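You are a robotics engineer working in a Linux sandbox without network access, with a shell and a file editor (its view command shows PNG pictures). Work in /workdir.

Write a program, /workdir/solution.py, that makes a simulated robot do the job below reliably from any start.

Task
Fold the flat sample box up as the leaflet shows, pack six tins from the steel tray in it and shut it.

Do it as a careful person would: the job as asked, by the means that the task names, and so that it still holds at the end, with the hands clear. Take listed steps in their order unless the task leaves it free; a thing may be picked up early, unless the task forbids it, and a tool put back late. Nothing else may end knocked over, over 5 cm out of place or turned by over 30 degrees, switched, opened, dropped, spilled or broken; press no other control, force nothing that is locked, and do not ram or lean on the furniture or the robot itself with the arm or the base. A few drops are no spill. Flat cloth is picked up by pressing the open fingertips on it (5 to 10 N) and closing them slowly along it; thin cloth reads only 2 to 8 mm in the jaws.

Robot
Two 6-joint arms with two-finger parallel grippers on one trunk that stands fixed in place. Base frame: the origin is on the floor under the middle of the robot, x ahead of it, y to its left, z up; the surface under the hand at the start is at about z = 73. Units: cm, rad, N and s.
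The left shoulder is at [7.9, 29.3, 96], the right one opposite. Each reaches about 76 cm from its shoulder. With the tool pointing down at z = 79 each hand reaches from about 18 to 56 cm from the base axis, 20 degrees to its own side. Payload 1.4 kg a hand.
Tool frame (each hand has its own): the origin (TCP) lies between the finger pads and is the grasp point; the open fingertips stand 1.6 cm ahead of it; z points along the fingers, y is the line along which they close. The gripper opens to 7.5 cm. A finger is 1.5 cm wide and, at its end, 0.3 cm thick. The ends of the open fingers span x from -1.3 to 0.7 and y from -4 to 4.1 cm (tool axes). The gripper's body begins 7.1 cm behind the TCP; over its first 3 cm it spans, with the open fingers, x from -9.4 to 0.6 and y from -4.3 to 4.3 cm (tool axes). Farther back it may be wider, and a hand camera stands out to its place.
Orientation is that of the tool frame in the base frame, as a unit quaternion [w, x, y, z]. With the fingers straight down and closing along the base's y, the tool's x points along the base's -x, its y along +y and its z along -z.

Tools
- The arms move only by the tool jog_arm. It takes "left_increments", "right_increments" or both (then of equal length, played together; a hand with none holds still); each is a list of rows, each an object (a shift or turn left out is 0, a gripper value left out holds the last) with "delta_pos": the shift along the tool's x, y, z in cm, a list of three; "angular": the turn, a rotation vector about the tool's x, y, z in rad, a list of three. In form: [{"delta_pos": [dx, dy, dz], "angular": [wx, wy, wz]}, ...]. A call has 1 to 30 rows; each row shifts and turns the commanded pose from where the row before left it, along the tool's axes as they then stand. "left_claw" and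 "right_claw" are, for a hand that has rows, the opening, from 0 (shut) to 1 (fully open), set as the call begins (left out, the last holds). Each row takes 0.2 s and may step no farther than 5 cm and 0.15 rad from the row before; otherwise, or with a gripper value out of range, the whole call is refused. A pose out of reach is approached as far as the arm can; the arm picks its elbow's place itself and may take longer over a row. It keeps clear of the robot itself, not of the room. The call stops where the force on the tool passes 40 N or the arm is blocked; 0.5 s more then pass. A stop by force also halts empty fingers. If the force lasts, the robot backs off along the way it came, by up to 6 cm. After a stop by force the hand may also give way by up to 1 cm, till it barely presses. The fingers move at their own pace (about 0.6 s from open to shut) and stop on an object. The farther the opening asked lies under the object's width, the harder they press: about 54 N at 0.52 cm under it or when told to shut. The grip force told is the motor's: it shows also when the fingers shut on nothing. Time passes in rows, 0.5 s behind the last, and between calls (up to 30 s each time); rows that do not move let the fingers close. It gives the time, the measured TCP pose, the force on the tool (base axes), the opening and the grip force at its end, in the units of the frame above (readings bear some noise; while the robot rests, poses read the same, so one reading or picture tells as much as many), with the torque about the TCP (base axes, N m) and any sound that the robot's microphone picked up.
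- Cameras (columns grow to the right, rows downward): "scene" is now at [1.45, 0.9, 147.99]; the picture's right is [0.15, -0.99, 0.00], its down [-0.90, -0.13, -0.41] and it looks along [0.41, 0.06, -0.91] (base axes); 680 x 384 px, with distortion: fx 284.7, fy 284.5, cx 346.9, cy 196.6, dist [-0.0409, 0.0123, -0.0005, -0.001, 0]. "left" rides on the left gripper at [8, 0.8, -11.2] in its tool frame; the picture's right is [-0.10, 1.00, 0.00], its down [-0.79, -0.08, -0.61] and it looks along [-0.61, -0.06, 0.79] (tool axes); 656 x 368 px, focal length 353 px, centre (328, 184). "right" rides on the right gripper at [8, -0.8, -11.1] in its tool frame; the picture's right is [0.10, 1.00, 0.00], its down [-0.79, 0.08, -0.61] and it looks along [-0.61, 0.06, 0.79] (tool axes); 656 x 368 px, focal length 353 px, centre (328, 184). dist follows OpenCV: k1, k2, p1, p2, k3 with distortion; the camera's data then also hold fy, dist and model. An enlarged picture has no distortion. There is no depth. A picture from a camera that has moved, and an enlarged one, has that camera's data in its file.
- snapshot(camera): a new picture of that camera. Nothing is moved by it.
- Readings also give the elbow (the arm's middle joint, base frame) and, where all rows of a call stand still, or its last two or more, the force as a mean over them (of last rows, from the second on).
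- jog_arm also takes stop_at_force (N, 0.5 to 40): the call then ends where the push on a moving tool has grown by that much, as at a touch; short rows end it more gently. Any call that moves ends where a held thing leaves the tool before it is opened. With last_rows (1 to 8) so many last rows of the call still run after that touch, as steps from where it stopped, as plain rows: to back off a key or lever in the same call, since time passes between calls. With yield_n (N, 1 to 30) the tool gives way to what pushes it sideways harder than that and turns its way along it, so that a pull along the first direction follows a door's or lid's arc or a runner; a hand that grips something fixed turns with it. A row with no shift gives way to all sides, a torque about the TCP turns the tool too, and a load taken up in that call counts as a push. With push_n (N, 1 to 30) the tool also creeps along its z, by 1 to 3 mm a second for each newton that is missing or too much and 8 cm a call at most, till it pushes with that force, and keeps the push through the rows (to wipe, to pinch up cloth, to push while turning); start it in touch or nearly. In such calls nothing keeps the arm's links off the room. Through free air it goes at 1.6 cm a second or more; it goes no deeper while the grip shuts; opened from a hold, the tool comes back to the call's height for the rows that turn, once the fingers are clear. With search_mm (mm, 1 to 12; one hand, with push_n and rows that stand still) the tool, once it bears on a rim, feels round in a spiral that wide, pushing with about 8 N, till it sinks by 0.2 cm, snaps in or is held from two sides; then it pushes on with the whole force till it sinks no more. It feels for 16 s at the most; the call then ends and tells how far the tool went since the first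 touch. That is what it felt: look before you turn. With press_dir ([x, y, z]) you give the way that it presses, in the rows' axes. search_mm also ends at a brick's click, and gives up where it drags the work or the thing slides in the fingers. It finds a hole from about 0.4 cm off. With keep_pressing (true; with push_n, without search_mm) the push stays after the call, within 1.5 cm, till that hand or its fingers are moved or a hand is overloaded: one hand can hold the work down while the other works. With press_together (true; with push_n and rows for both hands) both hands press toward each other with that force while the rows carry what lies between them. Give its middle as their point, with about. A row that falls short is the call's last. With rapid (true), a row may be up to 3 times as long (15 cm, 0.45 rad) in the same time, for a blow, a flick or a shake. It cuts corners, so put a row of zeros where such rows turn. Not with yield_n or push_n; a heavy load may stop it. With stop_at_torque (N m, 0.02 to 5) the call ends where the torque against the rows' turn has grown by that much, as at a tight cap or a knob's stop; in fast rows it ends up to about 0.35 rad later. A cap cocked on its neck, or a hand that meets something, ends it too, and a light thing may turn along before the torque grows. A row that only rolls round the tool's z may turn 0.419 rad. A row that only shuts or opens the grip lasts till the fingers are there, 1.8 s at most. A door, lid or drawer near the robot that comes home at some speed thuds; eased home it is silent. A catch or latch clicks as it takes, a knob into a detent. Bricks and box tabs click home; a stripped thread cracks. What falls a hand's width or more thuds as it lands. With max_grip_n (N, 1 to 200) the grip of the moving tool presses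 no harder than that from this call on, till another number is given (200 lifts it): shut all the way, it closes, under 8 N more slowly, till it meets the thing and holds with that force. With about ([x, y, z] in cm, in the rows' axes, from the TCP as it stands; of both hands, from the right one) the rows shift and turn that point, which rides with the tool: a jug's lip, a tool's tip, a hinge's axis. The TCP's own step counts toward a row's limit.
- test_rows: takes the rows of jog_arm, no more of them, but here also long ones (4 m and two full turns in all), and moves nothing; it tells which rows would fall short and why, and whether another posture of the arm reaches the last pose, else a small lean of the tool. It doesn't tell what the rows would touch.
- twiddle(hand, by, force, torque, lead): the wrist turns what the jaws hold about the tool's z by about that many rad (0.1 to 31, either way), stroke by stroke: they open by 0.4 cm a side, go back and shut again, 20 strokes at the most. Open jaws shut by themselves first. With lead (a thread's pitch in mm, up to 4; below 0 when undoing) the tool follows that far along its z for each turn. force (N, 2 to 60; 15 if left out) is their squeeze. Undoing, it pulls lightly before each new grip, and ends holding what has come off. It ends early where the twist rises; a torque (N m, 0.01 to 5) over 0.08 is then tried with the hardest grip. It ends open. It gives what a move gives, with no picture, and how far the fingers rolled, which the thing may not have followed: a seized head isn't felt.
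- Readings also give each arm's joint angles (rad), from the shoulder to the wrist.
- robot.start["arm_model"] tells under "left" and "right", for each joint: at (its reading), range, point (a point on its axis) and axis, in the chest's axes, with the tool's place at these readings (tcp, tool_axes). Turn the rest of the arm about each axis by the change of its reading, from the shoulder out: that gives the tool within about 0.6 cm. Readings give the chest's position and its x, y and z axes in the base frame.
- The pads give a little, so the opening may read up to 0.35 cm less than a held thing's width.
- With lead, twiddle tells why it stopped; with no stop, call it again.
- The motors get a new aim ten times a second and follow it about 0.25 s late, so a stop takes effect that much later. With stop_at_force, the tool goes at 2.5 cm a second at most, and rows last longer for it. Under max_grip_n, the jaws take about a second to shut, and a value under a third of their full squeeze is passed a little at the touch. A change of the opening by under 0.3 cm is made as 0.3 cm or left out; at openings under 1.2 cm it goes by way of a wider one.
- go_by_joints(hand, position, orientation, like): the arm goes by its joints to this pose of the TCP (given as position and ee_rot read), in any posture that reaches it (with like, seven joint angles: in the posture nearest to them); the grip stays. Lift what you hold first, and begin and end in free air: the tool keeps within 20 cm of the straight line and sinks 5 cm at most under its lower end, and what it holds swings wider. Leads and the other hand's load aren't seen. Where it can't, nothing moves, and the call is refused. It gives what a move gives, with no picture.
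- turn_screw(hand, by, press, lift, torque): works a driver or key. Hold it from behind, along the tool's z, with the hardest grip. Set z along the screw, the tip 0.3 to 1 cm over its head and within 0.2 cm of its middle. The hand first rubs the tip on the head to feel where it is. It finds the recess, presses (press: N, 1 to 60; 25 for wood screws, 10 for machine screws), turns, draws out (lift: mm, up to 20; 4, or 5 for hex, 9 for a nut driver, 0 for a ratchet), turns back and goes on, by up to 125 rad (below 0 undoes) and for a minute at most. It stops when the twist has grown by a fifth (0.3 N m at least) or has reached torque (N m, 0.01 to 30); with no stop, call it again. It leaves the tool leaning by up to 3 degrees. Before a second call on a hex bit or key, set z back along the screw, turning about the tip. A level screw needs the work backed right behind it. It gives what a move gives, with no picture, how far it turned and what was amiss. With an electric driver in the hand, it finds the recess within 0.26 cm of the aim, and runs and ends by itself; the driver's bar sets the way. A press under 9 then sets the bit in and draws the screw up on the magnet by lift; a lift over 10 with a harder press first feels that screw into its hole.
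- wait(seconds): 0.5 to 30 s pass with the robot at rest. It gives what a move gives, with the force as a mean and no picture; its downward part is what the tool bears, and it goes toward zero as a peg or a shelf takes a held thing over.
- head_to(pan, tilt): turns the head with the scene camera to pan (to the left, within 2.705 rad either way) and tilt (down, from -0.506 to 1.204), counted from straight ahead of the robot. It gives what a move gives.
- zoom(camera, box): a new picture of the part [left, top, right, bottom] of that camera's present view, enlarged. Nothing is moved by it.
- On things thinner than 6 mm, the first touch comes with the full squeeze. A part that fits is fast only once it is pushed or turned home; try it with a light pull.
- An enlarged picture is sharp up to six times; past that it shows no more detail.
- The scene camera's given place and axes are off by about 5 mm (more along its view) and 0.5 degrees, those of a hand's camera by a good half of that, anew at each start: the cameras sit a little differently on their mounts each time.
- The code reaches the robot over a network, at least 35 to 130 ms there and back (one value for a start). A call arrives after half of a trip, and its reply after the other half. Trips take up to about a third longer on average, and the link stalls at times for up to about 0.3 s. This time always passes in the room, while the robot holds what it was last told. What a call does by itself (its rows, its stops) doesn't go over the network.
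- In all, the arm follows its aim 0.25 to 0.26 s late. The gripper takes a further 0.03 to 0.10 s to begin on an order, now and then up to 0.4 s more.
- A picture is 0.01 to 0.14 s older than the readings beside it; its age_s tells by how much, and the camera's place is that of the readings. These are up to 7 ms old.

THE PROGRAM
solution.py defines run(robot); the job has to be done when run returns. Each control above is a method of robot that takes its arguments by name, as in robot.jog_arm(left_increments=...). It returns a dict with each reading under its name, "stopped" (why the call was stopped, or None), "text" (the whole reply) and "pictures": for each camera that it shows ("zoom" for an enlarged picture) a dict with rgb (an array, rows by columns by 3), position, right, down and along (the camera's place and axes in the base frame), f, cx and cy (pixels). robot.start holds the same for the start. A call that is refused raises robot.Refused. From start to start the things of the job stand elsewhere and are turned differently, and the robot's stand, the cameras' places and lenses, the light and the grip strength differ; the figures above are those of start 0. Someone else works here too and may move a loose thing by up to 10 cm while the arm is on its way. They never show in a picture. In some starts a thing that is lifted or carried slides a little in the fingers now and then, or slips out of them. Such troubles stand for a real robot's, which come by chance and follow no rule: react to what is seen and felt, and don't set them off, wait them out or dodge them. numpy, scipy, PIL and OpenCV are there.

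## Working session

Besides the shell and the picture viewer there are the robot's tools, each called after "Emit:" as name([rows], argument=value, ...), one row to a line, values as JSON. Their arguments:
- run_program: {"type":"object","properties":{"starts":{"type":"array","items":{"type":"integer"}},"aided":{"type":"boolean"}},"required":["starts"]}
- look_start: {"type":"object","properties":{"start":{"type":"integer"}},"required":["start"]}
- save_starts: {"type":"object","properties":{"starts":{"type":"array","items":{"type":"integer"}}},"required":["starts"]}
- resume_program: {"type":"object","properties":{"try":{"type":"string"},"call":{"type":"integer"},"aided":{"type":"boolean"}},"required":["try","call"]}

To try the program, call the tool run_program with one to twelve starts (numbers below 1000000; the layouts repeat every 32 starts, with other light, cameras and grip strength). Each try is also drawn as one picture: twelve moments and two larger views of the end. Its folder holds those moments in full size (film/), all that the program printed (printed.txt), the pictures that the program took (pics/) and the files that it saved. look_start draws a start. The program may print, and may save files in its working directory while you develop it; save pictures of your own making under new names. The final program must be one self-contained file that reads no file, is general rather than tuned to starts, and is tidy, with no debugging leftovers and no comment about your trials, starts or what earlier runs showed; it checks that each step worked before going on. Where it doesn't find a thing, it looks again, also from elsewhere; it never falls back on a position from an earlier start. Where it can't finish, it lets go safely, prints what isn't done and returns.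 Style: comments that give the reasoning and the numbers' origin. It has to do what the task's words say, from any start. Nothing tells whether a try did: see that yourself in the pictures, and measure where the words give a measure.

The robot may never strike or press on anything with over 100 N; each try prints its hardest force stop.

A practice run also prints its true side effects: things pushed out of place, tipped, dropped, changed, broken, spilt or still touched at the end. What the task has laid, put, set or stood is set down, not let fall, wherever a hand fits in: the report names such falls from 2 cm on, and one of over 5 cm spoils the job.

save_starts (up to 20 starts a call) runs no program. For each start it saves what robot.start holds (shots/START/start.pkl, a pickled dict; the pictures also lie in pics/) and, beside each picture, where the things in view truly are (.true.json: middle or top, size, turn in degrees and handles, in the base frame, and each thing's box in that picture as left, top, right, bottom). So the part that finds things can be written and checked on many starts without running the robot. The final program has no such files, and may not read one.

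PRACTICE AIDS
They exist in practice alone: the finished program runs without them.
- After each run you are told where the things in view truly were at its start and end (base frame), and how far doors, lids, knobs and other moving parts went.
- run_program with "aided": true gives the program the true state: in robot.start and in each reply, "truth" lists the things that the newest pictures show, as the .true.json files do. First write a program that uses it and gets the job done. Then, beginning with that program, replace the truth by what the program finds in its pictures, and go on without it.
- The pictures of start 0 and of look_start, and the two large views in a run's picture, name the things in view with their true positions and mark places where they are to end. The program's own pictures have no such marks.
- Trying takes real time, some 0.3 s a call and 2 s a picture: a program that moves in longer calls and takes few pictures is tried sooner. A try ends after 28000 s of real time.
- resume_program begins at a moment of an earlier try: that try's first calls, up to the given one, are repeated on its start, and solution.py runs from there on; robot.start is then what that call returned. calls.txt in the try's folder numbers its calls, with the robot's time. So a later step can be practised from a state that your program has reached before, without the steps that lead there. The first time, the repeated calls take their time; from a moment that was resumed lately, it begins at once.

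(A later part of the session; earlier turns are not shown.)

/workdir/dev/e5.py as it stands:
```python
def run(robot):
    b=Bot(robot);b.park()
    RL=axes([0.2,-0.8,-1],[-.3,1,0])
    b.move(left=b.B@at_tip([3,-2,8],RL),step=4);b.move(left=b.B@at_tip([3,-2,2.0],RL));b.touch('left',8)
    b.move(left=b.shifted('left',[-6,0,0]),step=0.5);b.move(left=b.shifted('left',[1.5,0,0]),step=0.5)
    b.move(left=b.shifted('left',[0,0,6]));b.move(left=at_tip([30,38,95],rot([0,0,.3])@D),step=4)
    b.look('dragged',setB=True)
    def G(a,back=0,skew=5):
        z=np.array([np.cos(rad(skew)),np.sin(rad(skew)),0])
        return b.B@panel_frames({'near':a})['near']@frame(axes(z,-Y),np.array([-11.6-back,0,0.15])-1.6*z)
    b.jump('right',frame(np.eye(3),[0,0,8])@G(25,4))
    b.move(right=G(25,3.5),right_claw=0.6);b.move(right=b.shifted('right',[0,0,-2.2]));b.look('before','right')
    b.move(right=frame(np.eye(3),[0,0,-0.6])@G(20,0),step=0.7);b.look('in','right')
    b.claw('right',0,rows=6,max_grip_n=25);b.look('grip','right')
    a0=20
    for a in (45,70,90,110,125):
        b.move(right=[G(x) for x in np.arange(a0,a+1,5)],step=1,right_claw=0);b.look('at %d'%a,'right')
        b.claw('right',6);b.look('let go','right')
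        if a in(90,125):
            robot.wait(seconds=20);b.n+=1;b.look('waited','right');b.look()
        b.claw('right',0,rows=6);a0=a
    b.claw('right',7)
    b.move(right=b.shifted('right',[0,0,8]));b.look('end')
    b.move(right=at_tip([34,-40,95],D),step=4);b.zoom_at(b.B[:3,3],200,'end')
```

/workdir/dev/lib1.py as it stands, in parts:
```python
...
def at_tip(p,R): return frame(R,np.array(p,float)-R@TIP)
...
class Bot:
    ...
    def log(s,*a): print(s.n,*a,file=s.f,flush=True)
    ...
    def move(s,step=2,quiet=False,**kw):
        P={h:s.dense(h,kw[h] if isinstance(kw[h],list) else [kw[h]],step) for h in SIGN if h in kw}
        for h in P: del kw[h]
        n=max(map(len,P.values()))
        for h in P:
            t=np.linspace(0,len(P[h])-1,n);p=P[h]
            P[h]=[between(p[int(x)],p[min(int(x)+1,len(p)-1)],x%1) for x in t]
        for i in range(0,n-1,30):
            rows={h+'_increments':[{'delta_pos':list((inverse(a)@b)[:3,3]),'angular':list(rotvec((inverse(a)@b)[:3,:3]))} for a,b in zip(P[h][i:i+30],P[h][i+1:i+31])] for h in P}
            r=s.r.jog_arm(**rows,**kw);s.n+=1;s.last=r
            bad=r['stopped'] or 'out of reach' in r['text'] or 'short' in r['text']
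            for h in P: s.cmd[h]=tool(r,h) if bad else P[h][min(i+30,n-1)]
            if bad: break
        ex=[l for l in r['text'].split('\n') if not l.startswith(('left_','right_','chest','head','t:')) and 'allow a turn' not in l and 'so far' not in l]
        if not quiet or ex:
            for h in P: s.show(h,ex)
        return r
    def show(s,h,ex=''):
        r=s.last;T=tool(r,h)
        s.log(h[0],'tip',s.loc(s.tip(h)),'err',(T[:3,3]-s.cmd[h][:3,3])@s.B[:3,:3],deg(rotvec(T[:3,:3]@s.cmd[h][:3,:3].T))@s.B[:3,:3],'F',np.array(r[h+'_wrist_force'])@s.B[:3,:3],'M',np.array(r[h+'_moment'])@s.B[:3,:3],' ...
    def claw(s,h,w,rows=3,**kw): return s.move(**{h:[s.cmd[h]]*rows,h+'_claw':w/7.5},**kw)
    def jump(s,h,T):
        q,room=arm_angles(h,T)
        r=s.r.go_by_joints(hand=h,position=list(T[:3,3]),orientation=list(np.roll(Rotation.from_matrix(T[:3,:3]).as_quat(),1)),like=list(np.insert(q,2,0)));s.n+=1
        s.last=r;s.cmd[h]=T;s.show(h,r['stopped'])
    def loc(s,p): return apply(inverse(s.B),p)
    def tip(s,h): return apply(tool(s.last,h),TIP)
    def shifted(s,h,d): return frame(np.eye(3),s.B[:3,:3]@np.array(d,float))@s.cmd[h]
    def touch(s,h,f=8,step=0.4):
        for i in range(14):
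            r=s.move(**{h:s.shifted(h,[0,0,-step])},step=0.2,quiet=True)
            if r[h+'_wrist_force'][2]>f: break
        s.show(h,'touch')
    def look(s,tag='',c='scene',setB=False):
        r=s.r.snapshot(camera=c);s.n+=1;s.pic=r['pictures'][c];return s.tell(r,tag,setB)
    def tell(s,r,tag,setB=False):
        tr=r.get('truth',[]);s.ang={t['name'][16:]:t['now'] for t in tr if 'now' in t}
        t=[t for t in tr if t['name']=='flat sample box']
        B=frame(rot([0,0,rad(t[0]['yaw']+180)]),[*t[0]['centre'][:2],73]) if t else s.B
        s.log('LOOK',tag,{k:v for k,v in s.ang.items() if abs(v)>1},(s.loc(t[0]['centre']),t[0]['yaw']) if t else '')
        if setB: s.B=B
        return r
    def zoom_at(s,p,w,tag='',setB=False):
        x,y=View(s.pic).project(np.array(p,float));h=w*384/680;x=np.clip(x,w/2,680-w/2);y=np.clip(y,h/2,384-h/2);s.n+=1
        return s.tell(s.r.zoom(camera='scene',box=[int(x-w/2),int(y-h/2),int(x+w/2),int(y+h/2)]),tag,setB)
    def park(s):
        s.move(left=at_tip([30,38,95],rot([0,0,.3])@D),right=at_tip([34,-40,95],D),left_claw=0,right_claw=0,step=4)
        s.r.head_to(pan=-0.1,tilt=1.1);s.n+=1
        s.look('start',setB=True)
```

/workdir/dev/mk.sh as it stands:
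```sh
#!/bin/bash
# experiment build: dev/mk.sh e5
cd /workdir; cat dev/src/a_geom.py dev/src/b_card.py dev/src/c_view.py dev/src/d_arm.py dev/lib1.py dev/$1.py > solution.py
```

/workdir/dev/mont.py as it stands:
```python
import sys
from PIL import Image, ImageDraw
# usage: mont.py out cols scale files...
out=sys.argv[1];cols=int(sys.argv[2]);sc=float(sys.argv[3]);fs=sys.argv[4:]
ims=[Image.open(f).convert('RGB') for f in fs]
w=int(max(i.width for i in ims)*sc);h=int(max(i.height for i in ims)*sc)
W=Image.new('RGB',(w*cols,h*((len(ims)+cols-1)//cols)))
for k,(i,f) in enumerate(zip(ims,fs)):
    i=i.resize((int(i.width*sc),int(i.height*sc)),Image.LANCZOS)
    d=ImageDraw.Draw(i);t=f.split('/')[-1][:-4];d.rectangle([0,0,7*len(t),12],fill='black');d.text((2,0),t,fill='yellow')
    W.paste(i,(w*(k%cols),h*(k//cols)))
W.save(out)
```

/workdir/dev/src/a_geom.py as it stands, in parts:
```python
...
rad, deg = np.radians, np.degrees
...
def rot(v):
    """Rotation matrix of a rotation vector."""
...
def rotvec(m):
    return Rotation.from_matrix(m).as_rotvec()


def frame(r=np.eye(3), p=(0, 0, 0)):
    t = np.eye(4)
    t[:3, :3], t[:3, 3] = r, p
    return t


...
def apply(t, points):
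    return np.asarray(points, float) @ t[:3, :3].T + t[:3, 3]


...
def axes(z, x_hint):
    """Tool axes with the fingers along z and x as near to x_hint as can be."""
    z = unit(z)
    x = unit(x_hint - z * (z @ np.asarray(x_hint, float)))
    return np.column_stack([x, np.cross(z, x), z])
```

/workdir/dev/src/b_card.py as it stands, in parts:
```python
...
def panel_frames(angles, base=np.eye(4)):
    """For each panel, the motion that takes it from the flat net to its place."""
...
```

View /tmp/a.png

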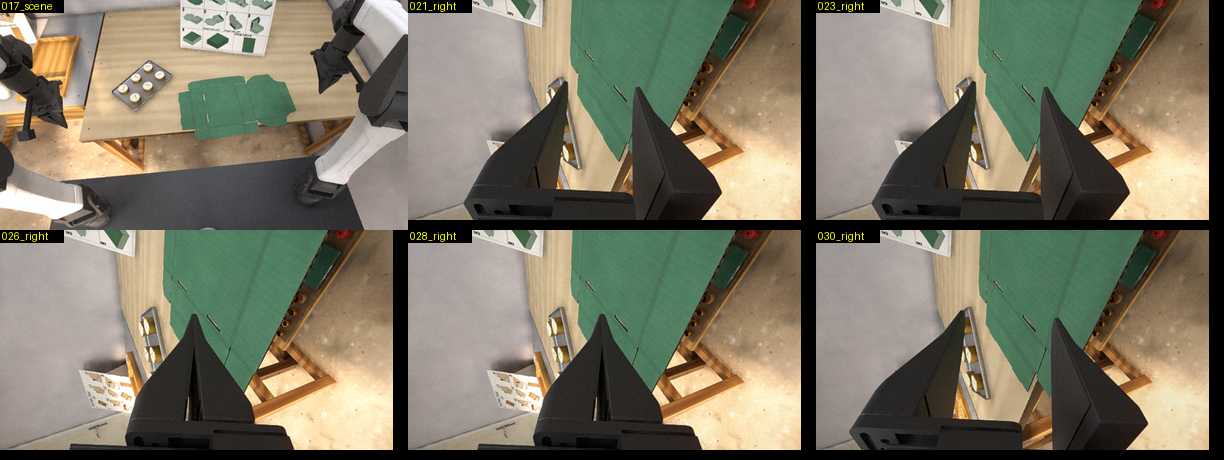

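```bash
cd /workdir && python3 - <<'EOF'
s=open('dev/e5.py').read()
i=s.index("    b.jump('right'");j=s.index("    for a in (45")
s=s[:i]+"""    S=lambda d,T:frame(np.eye(3),b.B[:3,:3]@np.array(d,float))@T
    b.jump('right',S([0,0,8],G(48,-0.5)))
    b.move(right=S([-2,0,4],G(48,-.5)),right_claw=1);b.move(right=S([-2,0,-0.3],G(48,-.5)));b.look('before','right')
    b.move(right=S([0,0,-0.3],G(48,-.5)),step=0.7);b.look('in','right')
    for w in (5,3,1.5):
        b.claw('right',w);b.look('closing','right')
    b.claw('right',0,rows=6,max_grip_n=30);b.look('grip','right')
    a0=48
"""+s[j:].replace("(45,70,90,110,125)","(50,70,90,110,125)").replace("G(x)","G(x,-.5)").replace("np.arange(a0,a+1,5)","np.linspace(a0,a,5)")
open('dev/e5.py','w').write(s)
EOF
dev/mk.sh e5
```

```text
(no output)
```

Emit:
run_program(starts=[3], aided=true)

```text
start 3: the program ran to its end; ended at 122 s after 65 calls; force stops 0; side effects: none; picture: runs/015_start3/film.png
truly, at the start (base frame, cm): flat sample box middle [48.9, -9.9, 73.1], turned -178.0 degrees; tin middle [56.9, 20.7, 74.5], turned -114.0 degrees; flat sample box inside top [48.9, -10.1, 73.3], turned -178.0 degrees; tin middle [62.4, 15.5, 74.5], turned -68.0 degrees; tin middle [67.6, 21.0, 74.5], turned -91.0 degrees; tin middle [51.3, 25.9, 74.5], turned -160.0 degrees; tin middle [62.1, 26.2, 74.5], turned -137.0 degrees; tin middle [56.5, 31.4, 74.5], turned 177.0 degrees; flat sample box right front ear middle [36.4, -0.1, 73.1], turned to -0.0 degrees (shut 90.0, open 0.0); flat sample box right side middle [36.8, -10.3, 73.1], turned to 0.0 degrees (shut 90.0, open 0.0); flat sample box right back ear middle [37.1, -20.4, 73.1], turned to 0.0 degrees (shut 90.0, open 0.0);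 flat sample box front wall middle [48.5, 0.2, 73.1], turned to -0.0 degrees (shut 90.0, open 0.0); flat sample box wall top middle [48.4, 3.0, 73.1], turned to -0.0 degrees (shut 90.0, open 0.0); flat sample box inner wall middle [48.4, 5.7, 73.1], turned to 0.0 degrees (shut 90.0, open 0.0); flat sample box back wall middle [49.2, -20.1, 73.1], turned to -0.0 degrees (shut 90.0, open 0.0); flat sample box right lid wing middle [38.5, -30.3, 73.1], turned to 0.0 degrees (shut 90.0, open 0.0)
truly, at the end (base frame, cm): flat sample box middle [52.7, -11.3, 73.1], turned 177.0 degrees; tin middle [56.9, 20.7, 74.5], turned -114.0 degrees; flat sample box inside top [52.7, -11.5, 73.3], turned 177.0 degrees; tin middle [62.4, 15.5, 74.5], turned -68.0 degrees; tin middle [67.6, 21.0, 74.5], turned -91.0 degrees; tin middle [51.3, 25.9, 74.5], turned -160.0 degrees; tin middle [62.1, 26.2, 74.5], turned -137.0 degrees; tin middle [56.5, 31.4, 74.5], turned 177.0 degrees; flat sample box right lid wing middle [40.6, -30.8, 73.2], turned to 0.2 degrees (shut 90.0, open 0.0); flat sample box lid flap middle [51.2, -40.2, 73.1], turned to -0.0 degrees (shut 90.0, open 0.0); flat sample box right back ear middle [40.1, -20.8, 73.3], turned to 1.3 degrees (shut 90.0, open 0.0); flat sample box lid middle [51.7, -31.0, 73.2], turned to -0.0 degrees (shut 90.0, open 0.0); flat sample box back wall middle [52.2, -21.4, 73.2], turned to 0.0 degrees (shut 90.0, open 0.0); flat sample box right side middle [40.6, -10.7, 73.2], turned to 2.1 degrees (shut 90.0, open 0.0); flat sample box left lid wing middle [62.7, -31.9, 73.2], turned to 0.1 degrees (shut 90.0, open 0.0); steel tray middle [59.5, 23.5, 73.6], turned -133.0 degrees
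truly, parts that move: flat sample box right front ear turns from 90 (shut) to 0 (open) degrees: -0 at the start, -0 to 1.3 on the way, 1.2 at the end; flat sample box right side turns from 90 (shut) to 0 (open) degrees: 0 at the start, 0 to 17.5 on the way, 2.1 at the end; flat sample box right back ear turns from 90 (shut) to 0 (open) degrees: 0 at the start, 0 to 1.3 on the way, 1.3 at the end; flat sample box front wall turns from 90 (shut) to 0 (open) degrees: -0 at the start, -0 to 0.7 on the way, 0.5 at the end; flat sample box wall top turns from 90 (shut) to 0 (open) degrees: -0 at the start, -0.1 to -0 on the way, -0.1 at the end; flat sample box inner wall turns from 90 (shut) to 0 (open) degrees: 0 at the start, -0.1 to 0 on the way, -0.1 at the end; flat sample box back wall turns from 90 (shut) to 0 (open) degrees: -0 at the start, -0 to 0.2 on the way, 0 at the end; flat sample box right lid wing turns from 90 (shut) to 0 (open) degrees: 0 at the start, 0 to 0.2 on the way, 0.2 at the end
```

```bash
cd /workdir && cut -c1-230 runs/015_start3/log.txt | tail -n +10;  python3 dev/mont.py /tmp/a.png 4 0.5 $(ls runs/015_start3/pics/*.png | sed -n '6,25p')
```

```text
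14 l tip [-17.09  48.63  21.96] err [ 0.12  0.1  -0.04] [-0.2  -0.25  0.19] F [-4.15 -1.26 -1.8 ] M [-0.02 -0.04 -0.02] w 0.0 45.9 
15 LOOK dragged {} (array([-3.44, -1.08,  0.2 ]), -177.0)
16 r tip [-10.81   0.2    9.15] err [-0.11  0.02 -0.16] [ 0.01  0.42 -0.21] F [ 3.01  1.95 -3.2 ] M [0.05 0.05 0.04] w 0.0 45.5 
17 r tip [-12.77   0.2    5.34] err [-0.06  0.01  0.04] [-0.27  0.66  0.3 ] F [ 1.4  -0.07  2.8 ] M [-0.06  0.09  0.08] w 7.49 0.0 
18 r tip [-12.91   0.22   1.01] err [-0.2   0.03  0.01] [-0.27  0.66  0.3 ] F [-0.42 -2.28  3.6 ] M [-0.01  0.1   0.06] w 7.49 0.1 
19 LOOK before {} (array([0. , 0. , 0.2]), -177.0)
20 r tip [-10.72   0.2    1.12] err [-0.03  0.01  0.11] [ 0.07 -0.09 -0.38] F [-1.21 -0.14  2.4 ] M [ 0.03 -0.02  0.  ] w 7.49 0.1 
21 LOOK in {} (array([0. , 0. , 0.2]), -177.0)
22 r tip [-10.75   0.12   1.08] err [-0.06 -0.07  0.06] [ 0.12 -0.2  -0.28] F [-1.05  0.96  3.  ] M [-0.03 -0.03 -0.07] w 5.02 0.3 
23 LOOK closing {} (array([ 1.09, -0.16,  0.2 ]), -177.0)
24 r tip [-10.79   0.11   0.99] err [-0.09 -0.07 -0.02] [-0.01 -0.13 -0.15] F [-0.27  0.52  2.3 ] M [-0.03 -0.01 -0.03] w 3.0 0.7 
25 LOOK closing {} (array([ 2.09, -0.21,  0.3 ]), -177.0)
26 r tip [-10.97  -0.03   1.06] err [-0.28 -0.2   0.05] [-0.13  0.   -0.97] F [-10.12   1.83   7.6 ] M [ 0.03 -0.4  -0.05] w 1.95 34.9 
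27 LOOK closing {'right side': 8.3} (array([ 2.19, -0.22,  0.1 ]), -178.0)
28 r tip [-10.98  -0.04   1.06] err [-0.29 -0.21  0.05] [ 0.02  0.   -0.91] F [-8.75  3.16  6.  ] M [-0.05 -0.4  -0.12] w 1.95 30.1 
29 LOOK grip {'right side': 8.3} (array([ 2.19, -0.22,  0.1 ]), -178.0)
30 r tip [-10.91  -0.     1.27] err [-0.26 -0.17 -0.07] [-0.36  0.11 -0.81] F [-5.65  1.2  -1.3 ] M [ 0.09 -0.53  0.06] w 1.85 29.1 
31 LOOK at 50 {'right side': 12.3} (array([ 2.19, -0.22,  0.1 ]), -178.0)
32 r tip [-10.71   0.14   1.38] err [-0.06 -0.04  0.03] [-0.15 -0.05 -0.21] F [ 0.34  0.78 -1.1 ] M [-0.05 -0.01 -0.03] w 5.94 0.2 
33 LOOK let go {} (array([ 2.19, -0.22,  0.1 ]), -178.0)
34 r tip [-11.12   0.11   1.06] err [-0.44 -0.08 -0.27] [-0.07  1.11 -0.15] F [-6.44  1.34  2.6 ] M [-0.05 -0.28 -0.07] w 1.29 29.1 
35 r tip [-9.71  0.3   1.93] err [0.44 0.11 0.29] [ 0.19 -1.58 -0.37] F [-2.59 -1.67  4.2 ] M [ 0.03 -0.33 -0.07] w 1.16 26.9 
36 LOOK at 70 {'right side': 17.5} (array([ 4.09, -0.31,  0.1 ]), -179.0)
37 r tip [-10.11   0.22   1.72] err [0.06 0.04 0.1 ] [-0.05 -0.34 -0.28] F [-2.56 -1.17 -0.3 ] M [-0.07 -0.07  0.02] w 5.97 0.0 
38 LOOK let go {'right side': 2.1} (array([ 4.19, -0.32,  0.2 ]), -179.0)
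39 r tip [-10.22   0.25   1.65] err [-0.04  0.06  0.03] [-0.09 -0.02 -0.03] F [0.33 0.58 0.7 ] M [-0.03 -0.03  0.  ] w 0.0 38.3 
40 r tip [-9.67  0.2   1.79] err [-0.03  0.01  0.08] [ 0.1  -0.36 -0.34] F [-3.09 -1.64  2.1 ] M [-0.03 -0.07  0.02] w 0.0 38.2 
41 LOOK at 90 {'right side': 2.1} (array([ 4.19, -0.32,  0.2 ]), -179.0)
42 r tip [-9.62  0.21  1.75] err [0.02 0.01 0.04] [ 0.1  -0.37 -0.1 ] F [-0.42 -0.28 -0.1 ] M [ 0.    0.02 -0.01] w 5.94 0.1 
43 LOOK let go {'right side': 2.1} (array([ 4.19, -0.32,  0.2 ]), -179.0)
45 LOOK waited {'right side': 2.1} (array([ 4.19, -0.32,  0.2 ]), -179.0)
46 LOOK  {'right side': 2.1} (array([ 4.19, -0.32,  0.2 ]), -179.0)
47 r tip [-9.68  0.16  1.76] err [-0.03 -0.03  0.05] [ 0.03 -0.12 -0.25] F [-0.42 -0.28  0.8 ] M [0.02 0.02 0.03] w 0.0 22.7 
48 r tip [-8.97  0.14  1.65] err [ 0.13 -0.05  0.03] [-0.09 -0.56 -0.24] F [-5.81 -2.    1.7 ] M [-0.02 -0.06 -0.02] w 0.0 22.2 
49 LOOK at 110 {'right side': 2.1} (array([ 4.19, -0.32,  0.2 ]), -179.0)
50 r tip [-8.87  0.2   1.65] err [0.23 0.01 0.03] [-0.01 -0.48 -0.25] F [-4.72 -2.16  1.8 ] M [-0.02 -0.08 -0.01] w 6.04 0.0 
51 LOOK let go {'right side': 2.1} (array([ 4.19, -0.32,  0.2 ]), -179.0)
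52 r tip [-9.05  0.13  1.6 ] err [ 0.06 -0.05 -0.02] [-0.22 -0.05 -0.19] F [ 2.9   1.85 -1.4 ] M [ 0.01  0.03 -0.02] w 0.0 25.6 
53 r tip [-7.58  0.75  0.68] err [ 1.11  0.54 -0.71] [ 1.08 -3.12 -0.05] F [-9.3  -3.62  0.8 ] M [ 0.16 -0.47  0.  ] w 0.0 25.2 
54 LOOK at 125 {'right side': 2.1} (array([ 4.19, -0.32,  0.2 ]), -179.0)
55 r tip [-7.63  1.32  1.46] err [0. 0. 0.] [0. 0. 0.] F [-19.53  -5.79  16.8 ] M [ 0.94 -2.49 -0.09] w 5.81 0.0 ["right hand out of reach, approached as far as the arm can: row 1 (row 1: the arm can't take that pose from this pos
56 LOOK let go {} (array([ 5.79, -0.3 ,  0.2 ]), 179.0)
58 LOOK waited {} (array([ 5.79, -0.3 ,  0.2 ]), 179.0)
59 LOOK  {} (array([ 5.79, -0.3 ,  0.2 ]), 179.0)
60 r tip [-7.55  0.85  0.77] err [ 0.11 -0.44 -0.69] [ 1.08 -0.02  4.08] F [-4.23 -2.38  0.6 ] M [ 0.04  0.01 -0.05] w 0.0 0.0 
61 r tip [-7.59  1.44  1.68] err [0.04 0.12 0.23] [-0.35 -0.01 -0.92] F [-23.29  -6.79  20.1 ] M [ 1.03 -3.09 -0.05] w 6.86 0.0 
62 r tip [-7.42  0.86  6.6 ] err [0. 0. 0.] [0. 0. 0.] F [ 0.78  1.46 -2.6 ] M [ 0.27 -0.53 -0.07] w 7.03 0.0 ['right hand out of reach, approached as far as the arm can: row 4 (row 4: joint 4 at its end (1 is at the shoulder); sh
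63 LOOK end {'right side': 2.1, 'right back ear': 1.3, 'right front ear': 1.2} (array([ 7.18, -0.58,  0.1 ]), 177.0)
64 r tip [-12.99 -28.29  24.16] err [0.1  0.   2.17] [-1.3   3.63  0.8 ] F [-2.57  0.64 -2.  ] M [ 0.05 -0.07  0.06] w 7.03 0.1 
65 LOOK end {'right back ear': 1.3, 'right side': 2.1} (array([ 7.18, -0.58,  0.1 ]), 177.0)
```

View /tmp/a.png

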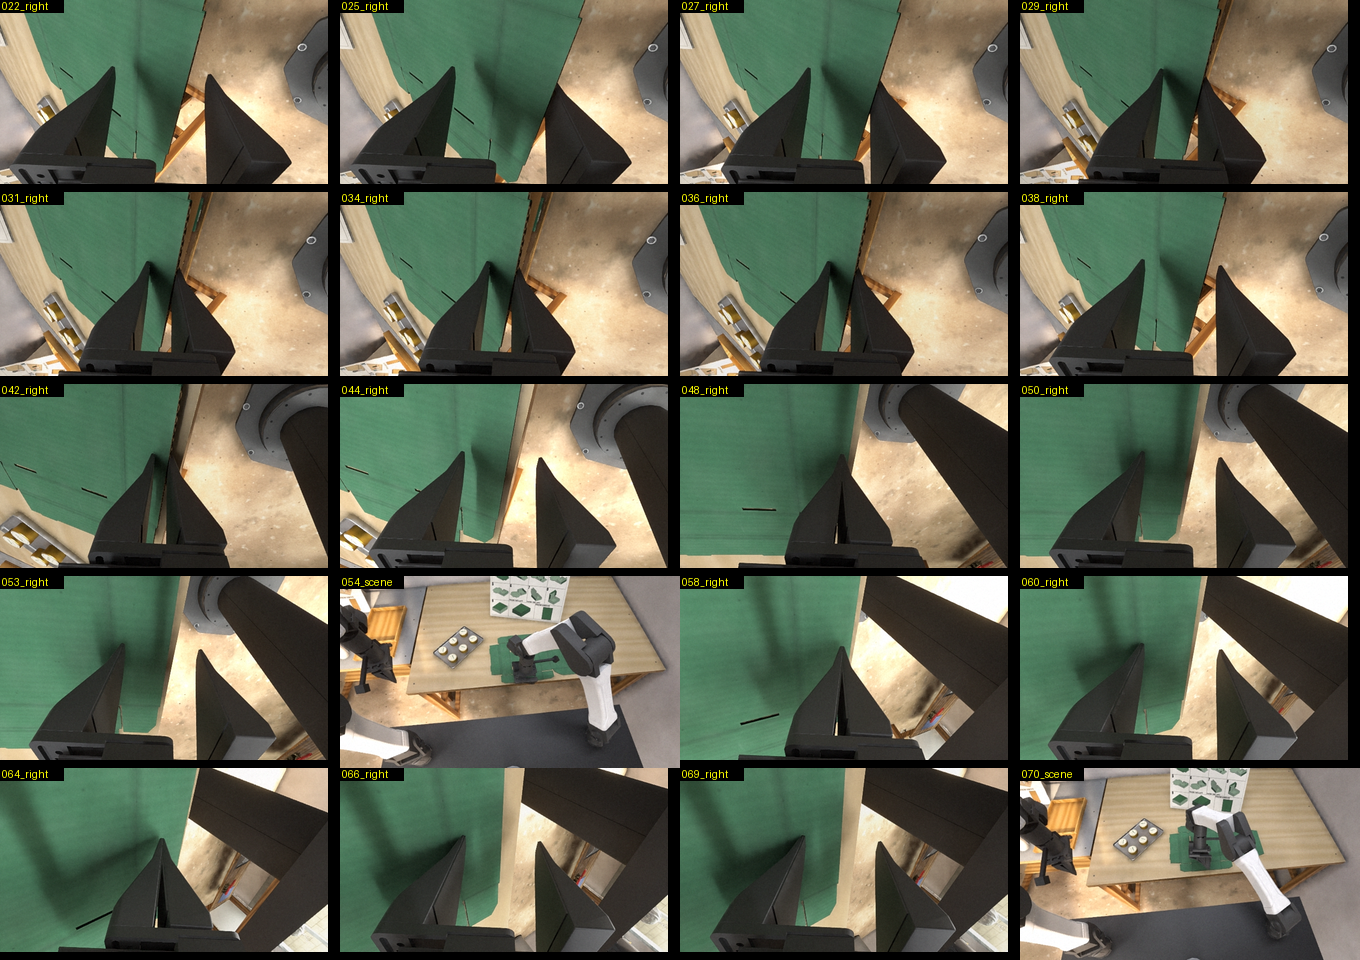

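```bash
cd /workdir && cat > dev/e5.py <<'EOF'
def run(robot):
    b=Bot(robot);b.park()
    RL=axes([0.0,-1,-1],[-.3,1,0])
    b.move(left=b.B@at_tip([-1,2,8],RL),step=4);b.move(left=b.B@at_tip([-1,2,2.0],RL));b.touch('left',8)
    b.move(left=b.shifted('left',[-6.3,0,0]),step=0.5);b.move(left=b.shifted('left',[2,0,-0.8]),step=0.5)
    b.look('dragged',setB=True)
    S=lambda d,T:frame(np.eye(3),b.B[:3,:3]@np.array(d,float))@T
    def H(a,tilt,w,depth=3.2):
        # lower pad touches the edge, depth behind the tip
        R=axes([np.cos(rad(tilt)),0.05,-np.sin(rad(tilt))],-Y)
        e=apply(panel_frames({'near':a})['near'],[-14.62,-3,0])
        up=np.array([np.sin(rad(tilt)),0,np.cos(rad(tilt))])
        return b.B@frame(R,e+up*w/2+R[:,2]*(depth-1.6))
    b.jump('right',S([0,0,8],H(0,48,7.5)))
    b.move(right=S([-2.5,0,4],H(0,48,7.5)),right_claw=1);b.move(right=S([-2.5,0,0],H(0,48,7.5)));b.look('before','right')
    b.move(right=H(0,48,7.5),step=0.7);b.look('in','right')
    for a in (15,30,45):
        b.move(right=[S([.7,0,.2],H(x,48,7.5)) for x in (a-10,a-5,a)],step=0.5);b.look('lift %d'%a,'right')
    for w in (5.5,3.5,1.5,0.3):
        b.move(right=S([.5,0,.2],H(46,48,w)),step=0.35,right_claw=w/7.5)
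    b.claw('right',0,rows=4,max_grip_n=30);b.look('grip','right')
    b.move(left=b.shifted('left',[0,3,6]));b.move(left=at_tip([30,38,95],rot([0,0,.3])@D),step=4)
    b.look('held')
    a0=48
    for a in (50,70,90,105,120):
        b.move(right=[H(x,x,0.3) for x in np.linspace(a0,a,5)],step=1,right_claw=0);b.look('at %d'%a,'right')
        b.claw('right',6);b.look('let go','right')
        if a in(90,120):
            robot.wait(seconds=20);b.n+=1;b.look('waited','right')
        b.claw('right',0,rows=6);a0=a
    b.claw('right',7)
    b.move(right=[H(100,100,0.3),S([0,0,6],H(100,90,.3))]);b.look('end')
    b.move(right=at_tip([34,-40,95],D),step=4);b.zoom_at(b.B[:3,3],200,'end')
EOF
dev/mk.sh e5
```

```text
(no output)
```

Emit:
run_program(starts=[3], aided=true)

```text
start 3: the program ran to its end; ended at 123 s after 67 calls; force stops 5, the hardest at 52 N; side effects: none; picture: runs/016_start3/film.png
truly, at the start (base frame, cm): flat sample box middle [48.9, -9.9, 73.1], turned -178.0 degrees; tin middle [56.9, 20.7, 74.5], turned -114.0 degrees; flat sample box inside top [48.9, -10.1, 73.3], turned -178.0 degrees; tin middle [62.4, 15.5, 74.5], turned -68.0 degrees; tin middle [67.6, 21.0, 74.5], turned -91.0 degrees; tin middle [51.3, 25.9, 74.5], turned -160.0 degrees; tin middle [62.1, 26.2, 74.5], turned -137.0 degrees; tin middle [56.5, 31.4, 74.5], turned 177.0 degrees; flat sample box right front ear middle [36.4, -0.1, 73.1], turned to -0.0 degrees (shut 90.0, open 0.0); flat sample box right side middle [36.8, -10.3, 73.1], turned to 0.0 degrees (shut 90.0, open 0.0); flat sample box right back ear middle [37.1, -20.4, 73.1], turned to 0.0 degrees (shut 90.0, open 0.0); flat sample box front wall middle [48.5, 0.2, 73.1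], turned to -0.0 degrees (shut 90.0, open 0.0); flat sample box wall top middle [48.4, 3.0, 73.1], turned to -0.0 degrees (shut 90.0, open 0.0); flat sample box inner wall middle [48.4, 5.7, 73.1], turned to 0.0 degrees (shut 90.0, open 0.0); flat sample box back wall middle [49.2, -20.1, 73.1], turned to -0.0 degrees (shut 90.0, open 0.0); flat sample box right lid wing middle [38.5, -30.3, 73.1], turned to 0.0 degrees (shut 90.0, open 0.0)
truly, at the end (base frame, cm): flat sample box middle [53.2, -10.4, 73.1], turned -180.0 degrees; tin middle [56.9, 20.7, 74.5], turned -114.0 degrees; flat sample box inside top [53.2, -10.6, 73.3], turned -180.0 degrees; tin middle [62.4, 15.5, 74.5], turned -68.0 degrees; tin middle [67.6, 21.0, 74.5], turned -91.0 degrees; tin middle [51.3, 25.9, 74.5], turned -160.0 degrees; tin middle [62.1, 26.2, 74.5], turned -137.0 degrees; tin middle [56.5, 31.4, 74.5], turned 177.0 degrees; flat sample box right lid wing middle [42.3, -30.5, 73.2], turned to 0.1 degrees (shut 90.0, open 0.0); flat sample box lid flap middle [53.4, -39.3, 73.1], turned to -0.0 degrees (shut 90.0, open 0.0); flat sample box right back ear middle [41.2, -20.6, 73.2], turned to 0.5 degrees (shut 90.0, open 0.0); flat sample box lid middle [53.4, -30.1, 73.2], turned to -0.0 degrees (shut 90.0, open 0.0); flat sample box back wall middle [53.3, -20.5, 73.2], turned to 0.0 degrees (shut 90.0, open 0.0); flat sample box right side middle [41.1, -10.5, 73.2], turned to 0.4 degrees (shut 90.0, open 0.0); steel tray middle [59.5, 23.5, 73.6], turned -133.0 degrees; flat sample box left lid wing middle [64.4, -30.3, 73.2], turned to 0.0 degrees (shut 90.0, open 0.0)
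truly, parts that move: flat sample box right front ear turns from 90 (shut) to 0 (open) degrees: -0 at the start, -0 to 0.6 on the way, 0.4 at the end; flat sample box right side turns from 90 (shut) to 0 (open) degrees: 0 at the start, -0.1 to 0.4 on the way, 0.4 at the end; flat sample box right back ear turns from 90 (shut) to 0 (open) degrees: 0 at the start, 0 to 0.5 on the way, 0.5 at the end; flat sample box front wall turns from 90 (shut) to 0 (open) degrees: -0 at the start, -0 to 0.7 on the way, 0.5 at the end; flat sample box wall top turns from 90 (shut) to 0 (open) degrees: -0 at the start, -0 to -0 on the way, -0 at the end; flat sample box inner wall turns from 90 (shut) to 0 (open) degrees: 0 at the start, 0 to 0 on the way, -0 at the end; flat sample box back wall turns from 90 (shut) to 0 (open) degrees: -0 at the start, -0 to 0.1 on the way, 0 at the end; flat sample box right lid wing turns from 90 (shut) to 0 (open) degrees: 0 at the start, 0 to 0.1 on the way, 0.1 at the end
```

```bash
cd /workdir && cut -c1-200 runs/016_start3/log.txt | tail -n +7;  python3 dev/mont.py /tmp/a.png 4 0.5 $(ls runs/016_start3/pics/*.png | sed -n '6,29p')
```

```text
10 l tip [-6.93  1.07  1.51] err [ 0.38 -0.88  1.04] [-3.4  -0.96 -1.32] F [ 4.15 -1.45  4.  ] M [-0.01 -0.01 -0.05] w 0.0 45.7 
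11 l tip [-4.64  0.53  1.39] err [ 0.65 -1.4   1.69] [-4.39 -1.91 -0.82] F [-3.45  1.52  9.7 ] M [-0.05 -0.04  0.06] w 0.0 46.0 
12 LOOK dragged {} (array([-0.02, -0.6 ,  0.1 ]), -178.0)
13 r tip [-9.81 -2.6   8.18] err [-0.04  0.05 -0.03] [ 0.47  0.25 -0.48] F [2.12 0.43 1.9 ] M [ 0.01  0.11 -0.02] w 0.0 45.7 
14 r tip [-12.25  -2.57   4.31] err [0.03 0.07 0.1 ] [-0.17  0.16  0.49] F [-0.57 -1.88  4.2 ] M [-0.06  0.08  0.09] w 7.49 0.0 
15 r tip [-12.27  -2.73   3.53] err [0. 0. 0.] [0. 0. 0.] F [-4.14  4.65  6.5 ] M [-0.13  0.4  -0.14] w 7.49 0.1 ['stopped in row 2 (right hand): the force on the tool passed its limit at 48 N (the re
16 LOOK before {} (array([0. , 0. , 0.1]), -178.0)
17 r tip [-12.28  -2.7    3.48] err [0. 0. 0.] [0. 0. 0.] F [-3.91  2.74  7.9 ] M [-0.03  0.55 -0.06] w 7.49 0.0 ['stopped in row 3 (right hand): the force on the tool passed its limit at 52 N (the re
18 LOOK in {} (array([0. , 0. , 0.1]), -178.0)
19 r tip [-12.23  -2.82   3.47] err [0. 0. 0.] [0. 0. 0.] F [-5.66  4.2   8.9 ] M [-0.09  0.58 -0.08] w 7.49 0.0 ['stopped in row 4 (right hand): the force on the tool passed its limit at 50 N (the re
20 LOOK lift 15 {} (array([0. , 0. , 0.1]), -178.0)
21 r tip [-12.2   -2.83   3.43] err [0. 0. 0.] [0. 0. 0.] F [-6.07  3.91 11.2 ] M [0.02 0.63 0.01] w 7.49 0.0 ['stopped in row 3 (right hand): the force on the tool passed its limit at 47 N (the readi
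22 LOOK lift 30 {} (array([0. , 0. , 0.1]), -178.0)
23 r tip [-12.15  -2.81   3.36] err [0. 0. 0.] [0. 0. 0.] F [-5.27  3.79  9.6 ] M [ 0.02  0.66 -0.01] w 7.49 0.2 ['stopped in row 4 (right hand): the force on the tool passed its limit at 51 N (the re
24 LOOK lift 45 {} (array([0. , 0. , 0.1]), -178.0)
25 r tip [-8.5  -3.01  3.39] err [ 0.1  -0.34  0.03] [-0.59 -0.08 -0.46] F [-2.82 -0.5   5.3 ] M [-0.04  0.05  0.  ] w 5.48 0.1 
26 r tip [-9.13 -2.89  2.8 ] err [ 0.21 -0.24  0.1 ] [-0.41 -0.2   0.21] F [0.33 0.89 2.4 ] M [-0.03  0.09  0.06] w 3.46 0.0 
27 r tip [-9.85 -2.81  2.14] err [ 0.24 -0.16  0.1 ] [-0.08 -0.17  0.25] F [0.04 1.1  2.6 ] M [0.   0.07 0.07] w 1.49 0.2 
28 r tip [-10.27  -2.81   1.76] err [ 0.26 -0.16  0.13] [-0.4  -0.6  -0.05] F [ 0.76 -1.03  3.3 ] M [-0.03  0.06  0.07] w 0.33 0.0 
29 r tip [-10.25  -2.82   1.74] err [ 0.27 -0.17  0.11] [-0.4  -0.45 -0.05] F [-1.98 -2.13  3.1 ] M [-0.03 -0.04  0.01] w 0.0 41.1 
30 LOOK grip {} (array([ 1.9 , -0.07,  0.2 ]), -178.0)
31 l tip [-4.46  4.3   7.2 ] err [ 0.8  -1.22  1.49] [-5.02 -2.21 -0.83] F [ 4.99 -3.18 -2.2 ] M [-0.05 -0.04  0.09] w 0.0 46.1 
32 l tip [-16.66  49.51  19.57] err [ 0.48  0.52 -2.44] [-5.16 -2.33 -1.19] F [-4.56 -1.64 -1.8 ] M [-0.02 -0.03  0.03] w 0.0 45.5 
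33 LOOK held {} (array([ 1.9 , -0.07,  0.2 ]), -178.0)
34 r tip [-10.56  -2.92   1.6 ] err [ 0.28 -0.26 -0.  ] [-0.81 -0.96 -0.08] F [ 0.29 -0.21 -3.2 ] M [-0.03 -0.09  0.02] w 0.0 41.7 
35 LOOK at 50 {} (array([ 1.9 , -0.07,  0.1 ]), -178.0)
36 r tip [-8.85 -2.69  3.47] err [ 1.88 -0.01  1.77] [-0.24 -6.39 -1.52] F [-1.   -0.07 12.9 ] M [ 0.01  0.34 -0.03] w 5.91 0.1 
37 LOOK let go {} (array([1.7 , 0.04, 0.1 ]), -178.0)
38 r tip [-10.5   -2.76   1.75] err [ 0.34 -0.11  0.15] [-0.14 -0.85 -0.26] F [-0.22 -0.49  1.7 ] M [ 0.03 -0.06  0.  ] w 0.0 4.1 
39 r tip [-10.06  -2.85   1.87] err [ 0.23 -0.2  -0.06] [-0.07 -0.42 -0.14] F [-3.76 -1.77  2.  ] M [ 0.06 -0.07 -0.02] w 0.0 4.1 
40 LOOK at 70 {} (array([1.6 , 0.04, 0.1 ]), -178.0)
41 r tip [-9.84 -2.84  2.04] err [ 0.42 -0.19  0.11] [-0.08 -1.25 -0.16] F [2.26 1.72 2.8 ] M [-0.03  0.24 -0.03] w 5.97 0.1 
42 LOOK let go {} (array([1.5 , 0.05, 0.2 ]), -178.0)
43 r tip [-10.21  -2.81   1.82] err [ 0.08 -0.17 -0.1 ] [-0.01 -0.19  0.04] F [-0.44 -1.09  1.  ] M [ 0.02 -0.01  0.  ] w 0.0 40.3 
44 r tip [-9.41 -2.86  2.02] err [ 0.22 -0.21 -0.01] [-0.2  -0.61 -0.07] F [-3.85 -1.37  1.5 ] M [-0.02 -0.09 -0.03] w 0.0 40.4 
45 LOOK at 90 {} (array([1.7 , 0.04, 0.2 ]), -178.0)
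46 r tip [-9.33 -2.88  2.01] err [ 0.3  -0.23 -0.02] [-0.28 -0.53 -0.23] F [-3.14 -1.09  0.8 ] M [-0.05  0.    0.01] w 6.04 0.0 
47 LOOK let go {} (array([1.7 , 0.04, 0.2 ]), -178.0)
49 LOOK waited {} (array([1.7 , 0.04, 0.2 ]), -178.0)
50 r tip [-9.53 -2.88  1.89] err [ 0.11 -0.23 -0.14] [-0.27 -0.2  -0.22] F [-0.4  -0.09 -0.9 ] M [-0.02  0.03 -0.02] w 0.0 23.8 
51 r tip [-8.93 -2.8   1.94] err [ 0.21 -0.15 -0.03] [-0.29 -0.65 -0.38] F [-6.7  -2.87  1.6 ] M [-0.01 -0.1  -0.04] w 0.0 24.7 
52 LOOK at 105 {} (array([1.7 , 0.04, 0.2 ]), -178.0)
53 r tip [-8.92 -2.78  1.91] err [ 0.24 -0.12 -0.06] [-0.35 -0.41 -0.2 ] F [ 0.73  0.78 -0.3 ] M [-0.03  0.   -0.03] w 5.97 0.1 
54 LOOK let go {} (array([1.7 , 0.04, 0.2 ]), -178.0)
55 r tip [-9.02 -2.8   1.77] err [ 0.13 -0.15 -0.2 ] [-0.25 -0.17 -0.12] F [-2.   -0.03 -1.3 ] M [ 0.01  0.02 -0.05] w 0.0 41.6 
56 r tip [-7.29 -2.36  1.02] err [ 1.33  0.26 -0.72] [ 1.04 -3.73 -0.28] F [-8.22 -3.42  0.1 ] M [ 0.15 -0.5  -0.02] w 0.0 42.0 
57 LOOK at 120 {} (array([1.7 , 0.04, 0.2 ]), -178.0)
58 r tip [-7.16 -2.07  1.41] err [0. 0. 0.] [0. 0. 0.] F [-12.86  -4.45   7.4 ] M [ 0.28 -0.83 -0.11] w 5.91 0.0 ["right hand out of reach, approached as far as the arm can: row 1 (row 1: the arm can'
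59 LOOK let go {} (array([2.81, 0.1 , 0.1 ]), -179.0)
61 LOOK waited {} (array([2.81, 0.1 , 0.1 ]), -179.0)
62 r tip [-6.91 -2.15  0.96] err [ 0.26 -0.07 -0.45] [ 0.58 -0.24  1.85] F [ 0.4  -0.01  0.2 ] M [ 0.05 -0.06  0.03] w 0.0 38.6 
63 r tip [-7.07 -1.92  1.57] err [0.09 0.16 0.16] [-0.25 -0.22 -0.7 ] F [-13.12  -3.14  11.1 ] M [ 0.48 -1.45 -0.1 ] w 6.86 0.2 
64 r tip [-10.14  -3.44   8.19] err [-1.32 -0.8   0.21] [0.39 0.7  2.24] F [-0.79  0.33 -0.6 ] M [0.06 0.05 0.04] w 6.96 0.1 
65 LOOK end {} (array([ 4.3 , -0.05,  0.1 ]), -180.0)
66 r tip [-16.27 -30.04  22.22] err [-0.34 -1.1   0.22] [0.36 0.33 2.18] F [-6.13  2.02 -2.3 ] M [ 0.06 -0.04 -0.01] w 6.96 0.0 
67 LOOK end {} (array([ 4.3 , -0.05,  0.1 ]), -180.0)
```

View /tmp/a.png

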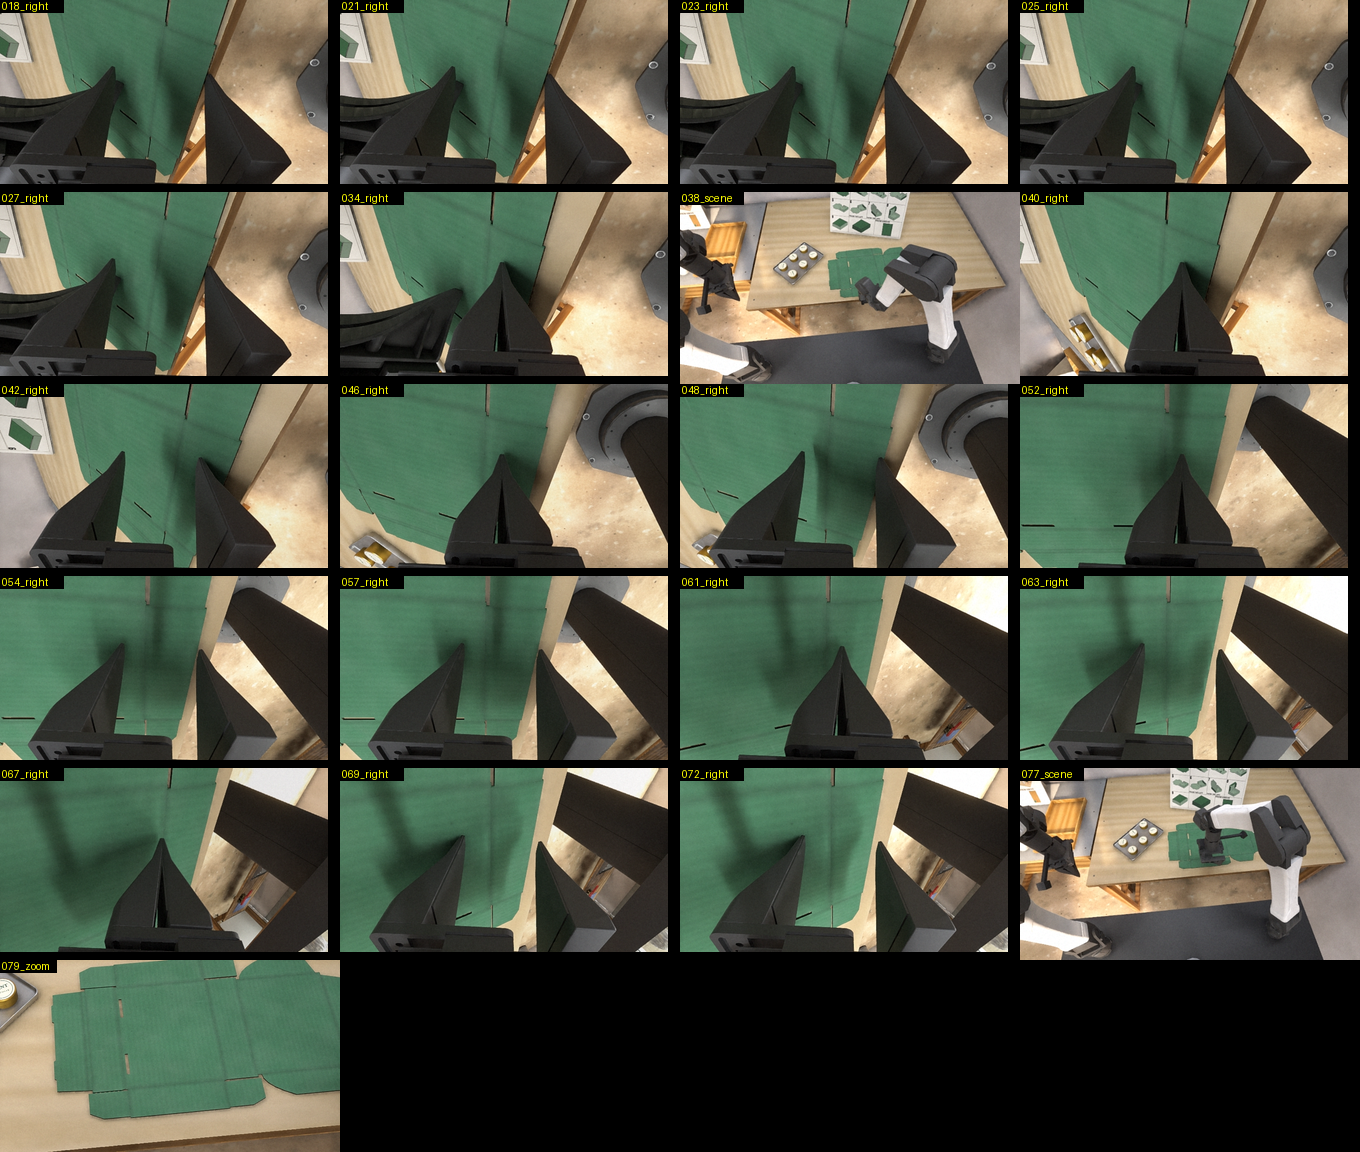

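```bash
cd /workdir && python3 - <<'EOF'
s=open('dev/lib1.py').read()
s=s.replace("""s.log(h[0],'tip',s.loc(s.tip(h)),'err',(T[:3,3]-s.cmd[h][:3,3])@s.B[:3,:3],deg(rotvec(T[:3,:3]@s.cmd[h][:3,:3].T))@s.B[:3,:3],'F',np.array(r[h+'_wrist_force'])@s.B[:3,:3],'M',np.array(r[h+'_moment'])@s.B[:3,:3],'w',r[h+'_grip_width'],r[h+'_gripper_force'],ex or '')""",
"""f=lambda v,n=1:','.join('%.*f'%(n,x) for x in v)
        s.log(h[0],'tip',f(s.loc(s.tip(h))),'e',f((T[:3,3]-s.cmd[h][:3,3])@s.B[:3,:3]),'F',f(np.array(r[h+'_wrist_force'])@s.B[:3,:3],0),'M',f(np.array(r[h+'_moment'])@s.B[:3,:3],2),'w',r[h+'_grip_width'],round(r[h+'_gripper_force']),ex or '')""")
s=s.replace("(s.loc(t[0]['centre']),t[0]['yaw']) if t else ''","(s.loc(t[0]['centre']).round(1).tolist(),t[0]['yaw']) if t else ''")
s=s.replace("            if bad: break\n","            if bad: break\n        if r['stopped'] and 'passed its limit' in r['stopped']: s.show(h,r['stopped']);raise SystemExit('force stop')\n")
s+='''    def press(s,h,n,**kw):
        r=s.r.jog_arm(**{h+'_increments':[{}]*5},push_n=n,press_dir=list(-s.cmd[h][2,:3]),**kw);s.n+=1;s.last=r
        s.show(h,[l for l in r['text'].split('\\n') if not l.startswith(('left_','right_','chest','head')) and 'allow a turn' not in l and 'so far' not in l])
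'''
open('dev/lib1.py','w').write(s)
s=open('dev/e5.py').read()
i=s.index("    RL=");j=s.index("    S=lambda")
s=s[:i]+"""    RL=axes([0.0,-0.65,-1],[-.3,1,0])
    b.move(left=b.B@at_tip([-1,3,8],RL),step=4);b.move(left=b.B@at_tip([-1,3,2.0],RL));b.touch('left',8)
    x0=b.B[0,3]
    for i in range(3):
        d=b.B[0,3]-(x0-3.8)
        if d<0.4: break
        b.move(left=b.shifted('left',[-d-1.5,0,0]),step=0.5);b.move(left=b.shifted('left',[1.5,0,0]),step=0.5)
        b.look('dragged',setB=True)
    assert b.B[0,3]<x0-3.2
    b.move(left=b.shifted('left',[0,0,-0.8]),step=0.3)
"""+s[j:]
s=s.replace("    for w in (5.5","    assert b.ang['right side']>25\n    for w in (5.5").replace("(50,70,90,105,120)","(50,70,90,110)").replace("(90,120)","(90,110)")
s=s.replace("b.claw('right',6)","b.claw('right',3.5 if a<80 else 5)")
open('dev/e5.py','w').write(s)
EOF
dev/mk.sh e5
```

```text
(no output)
```

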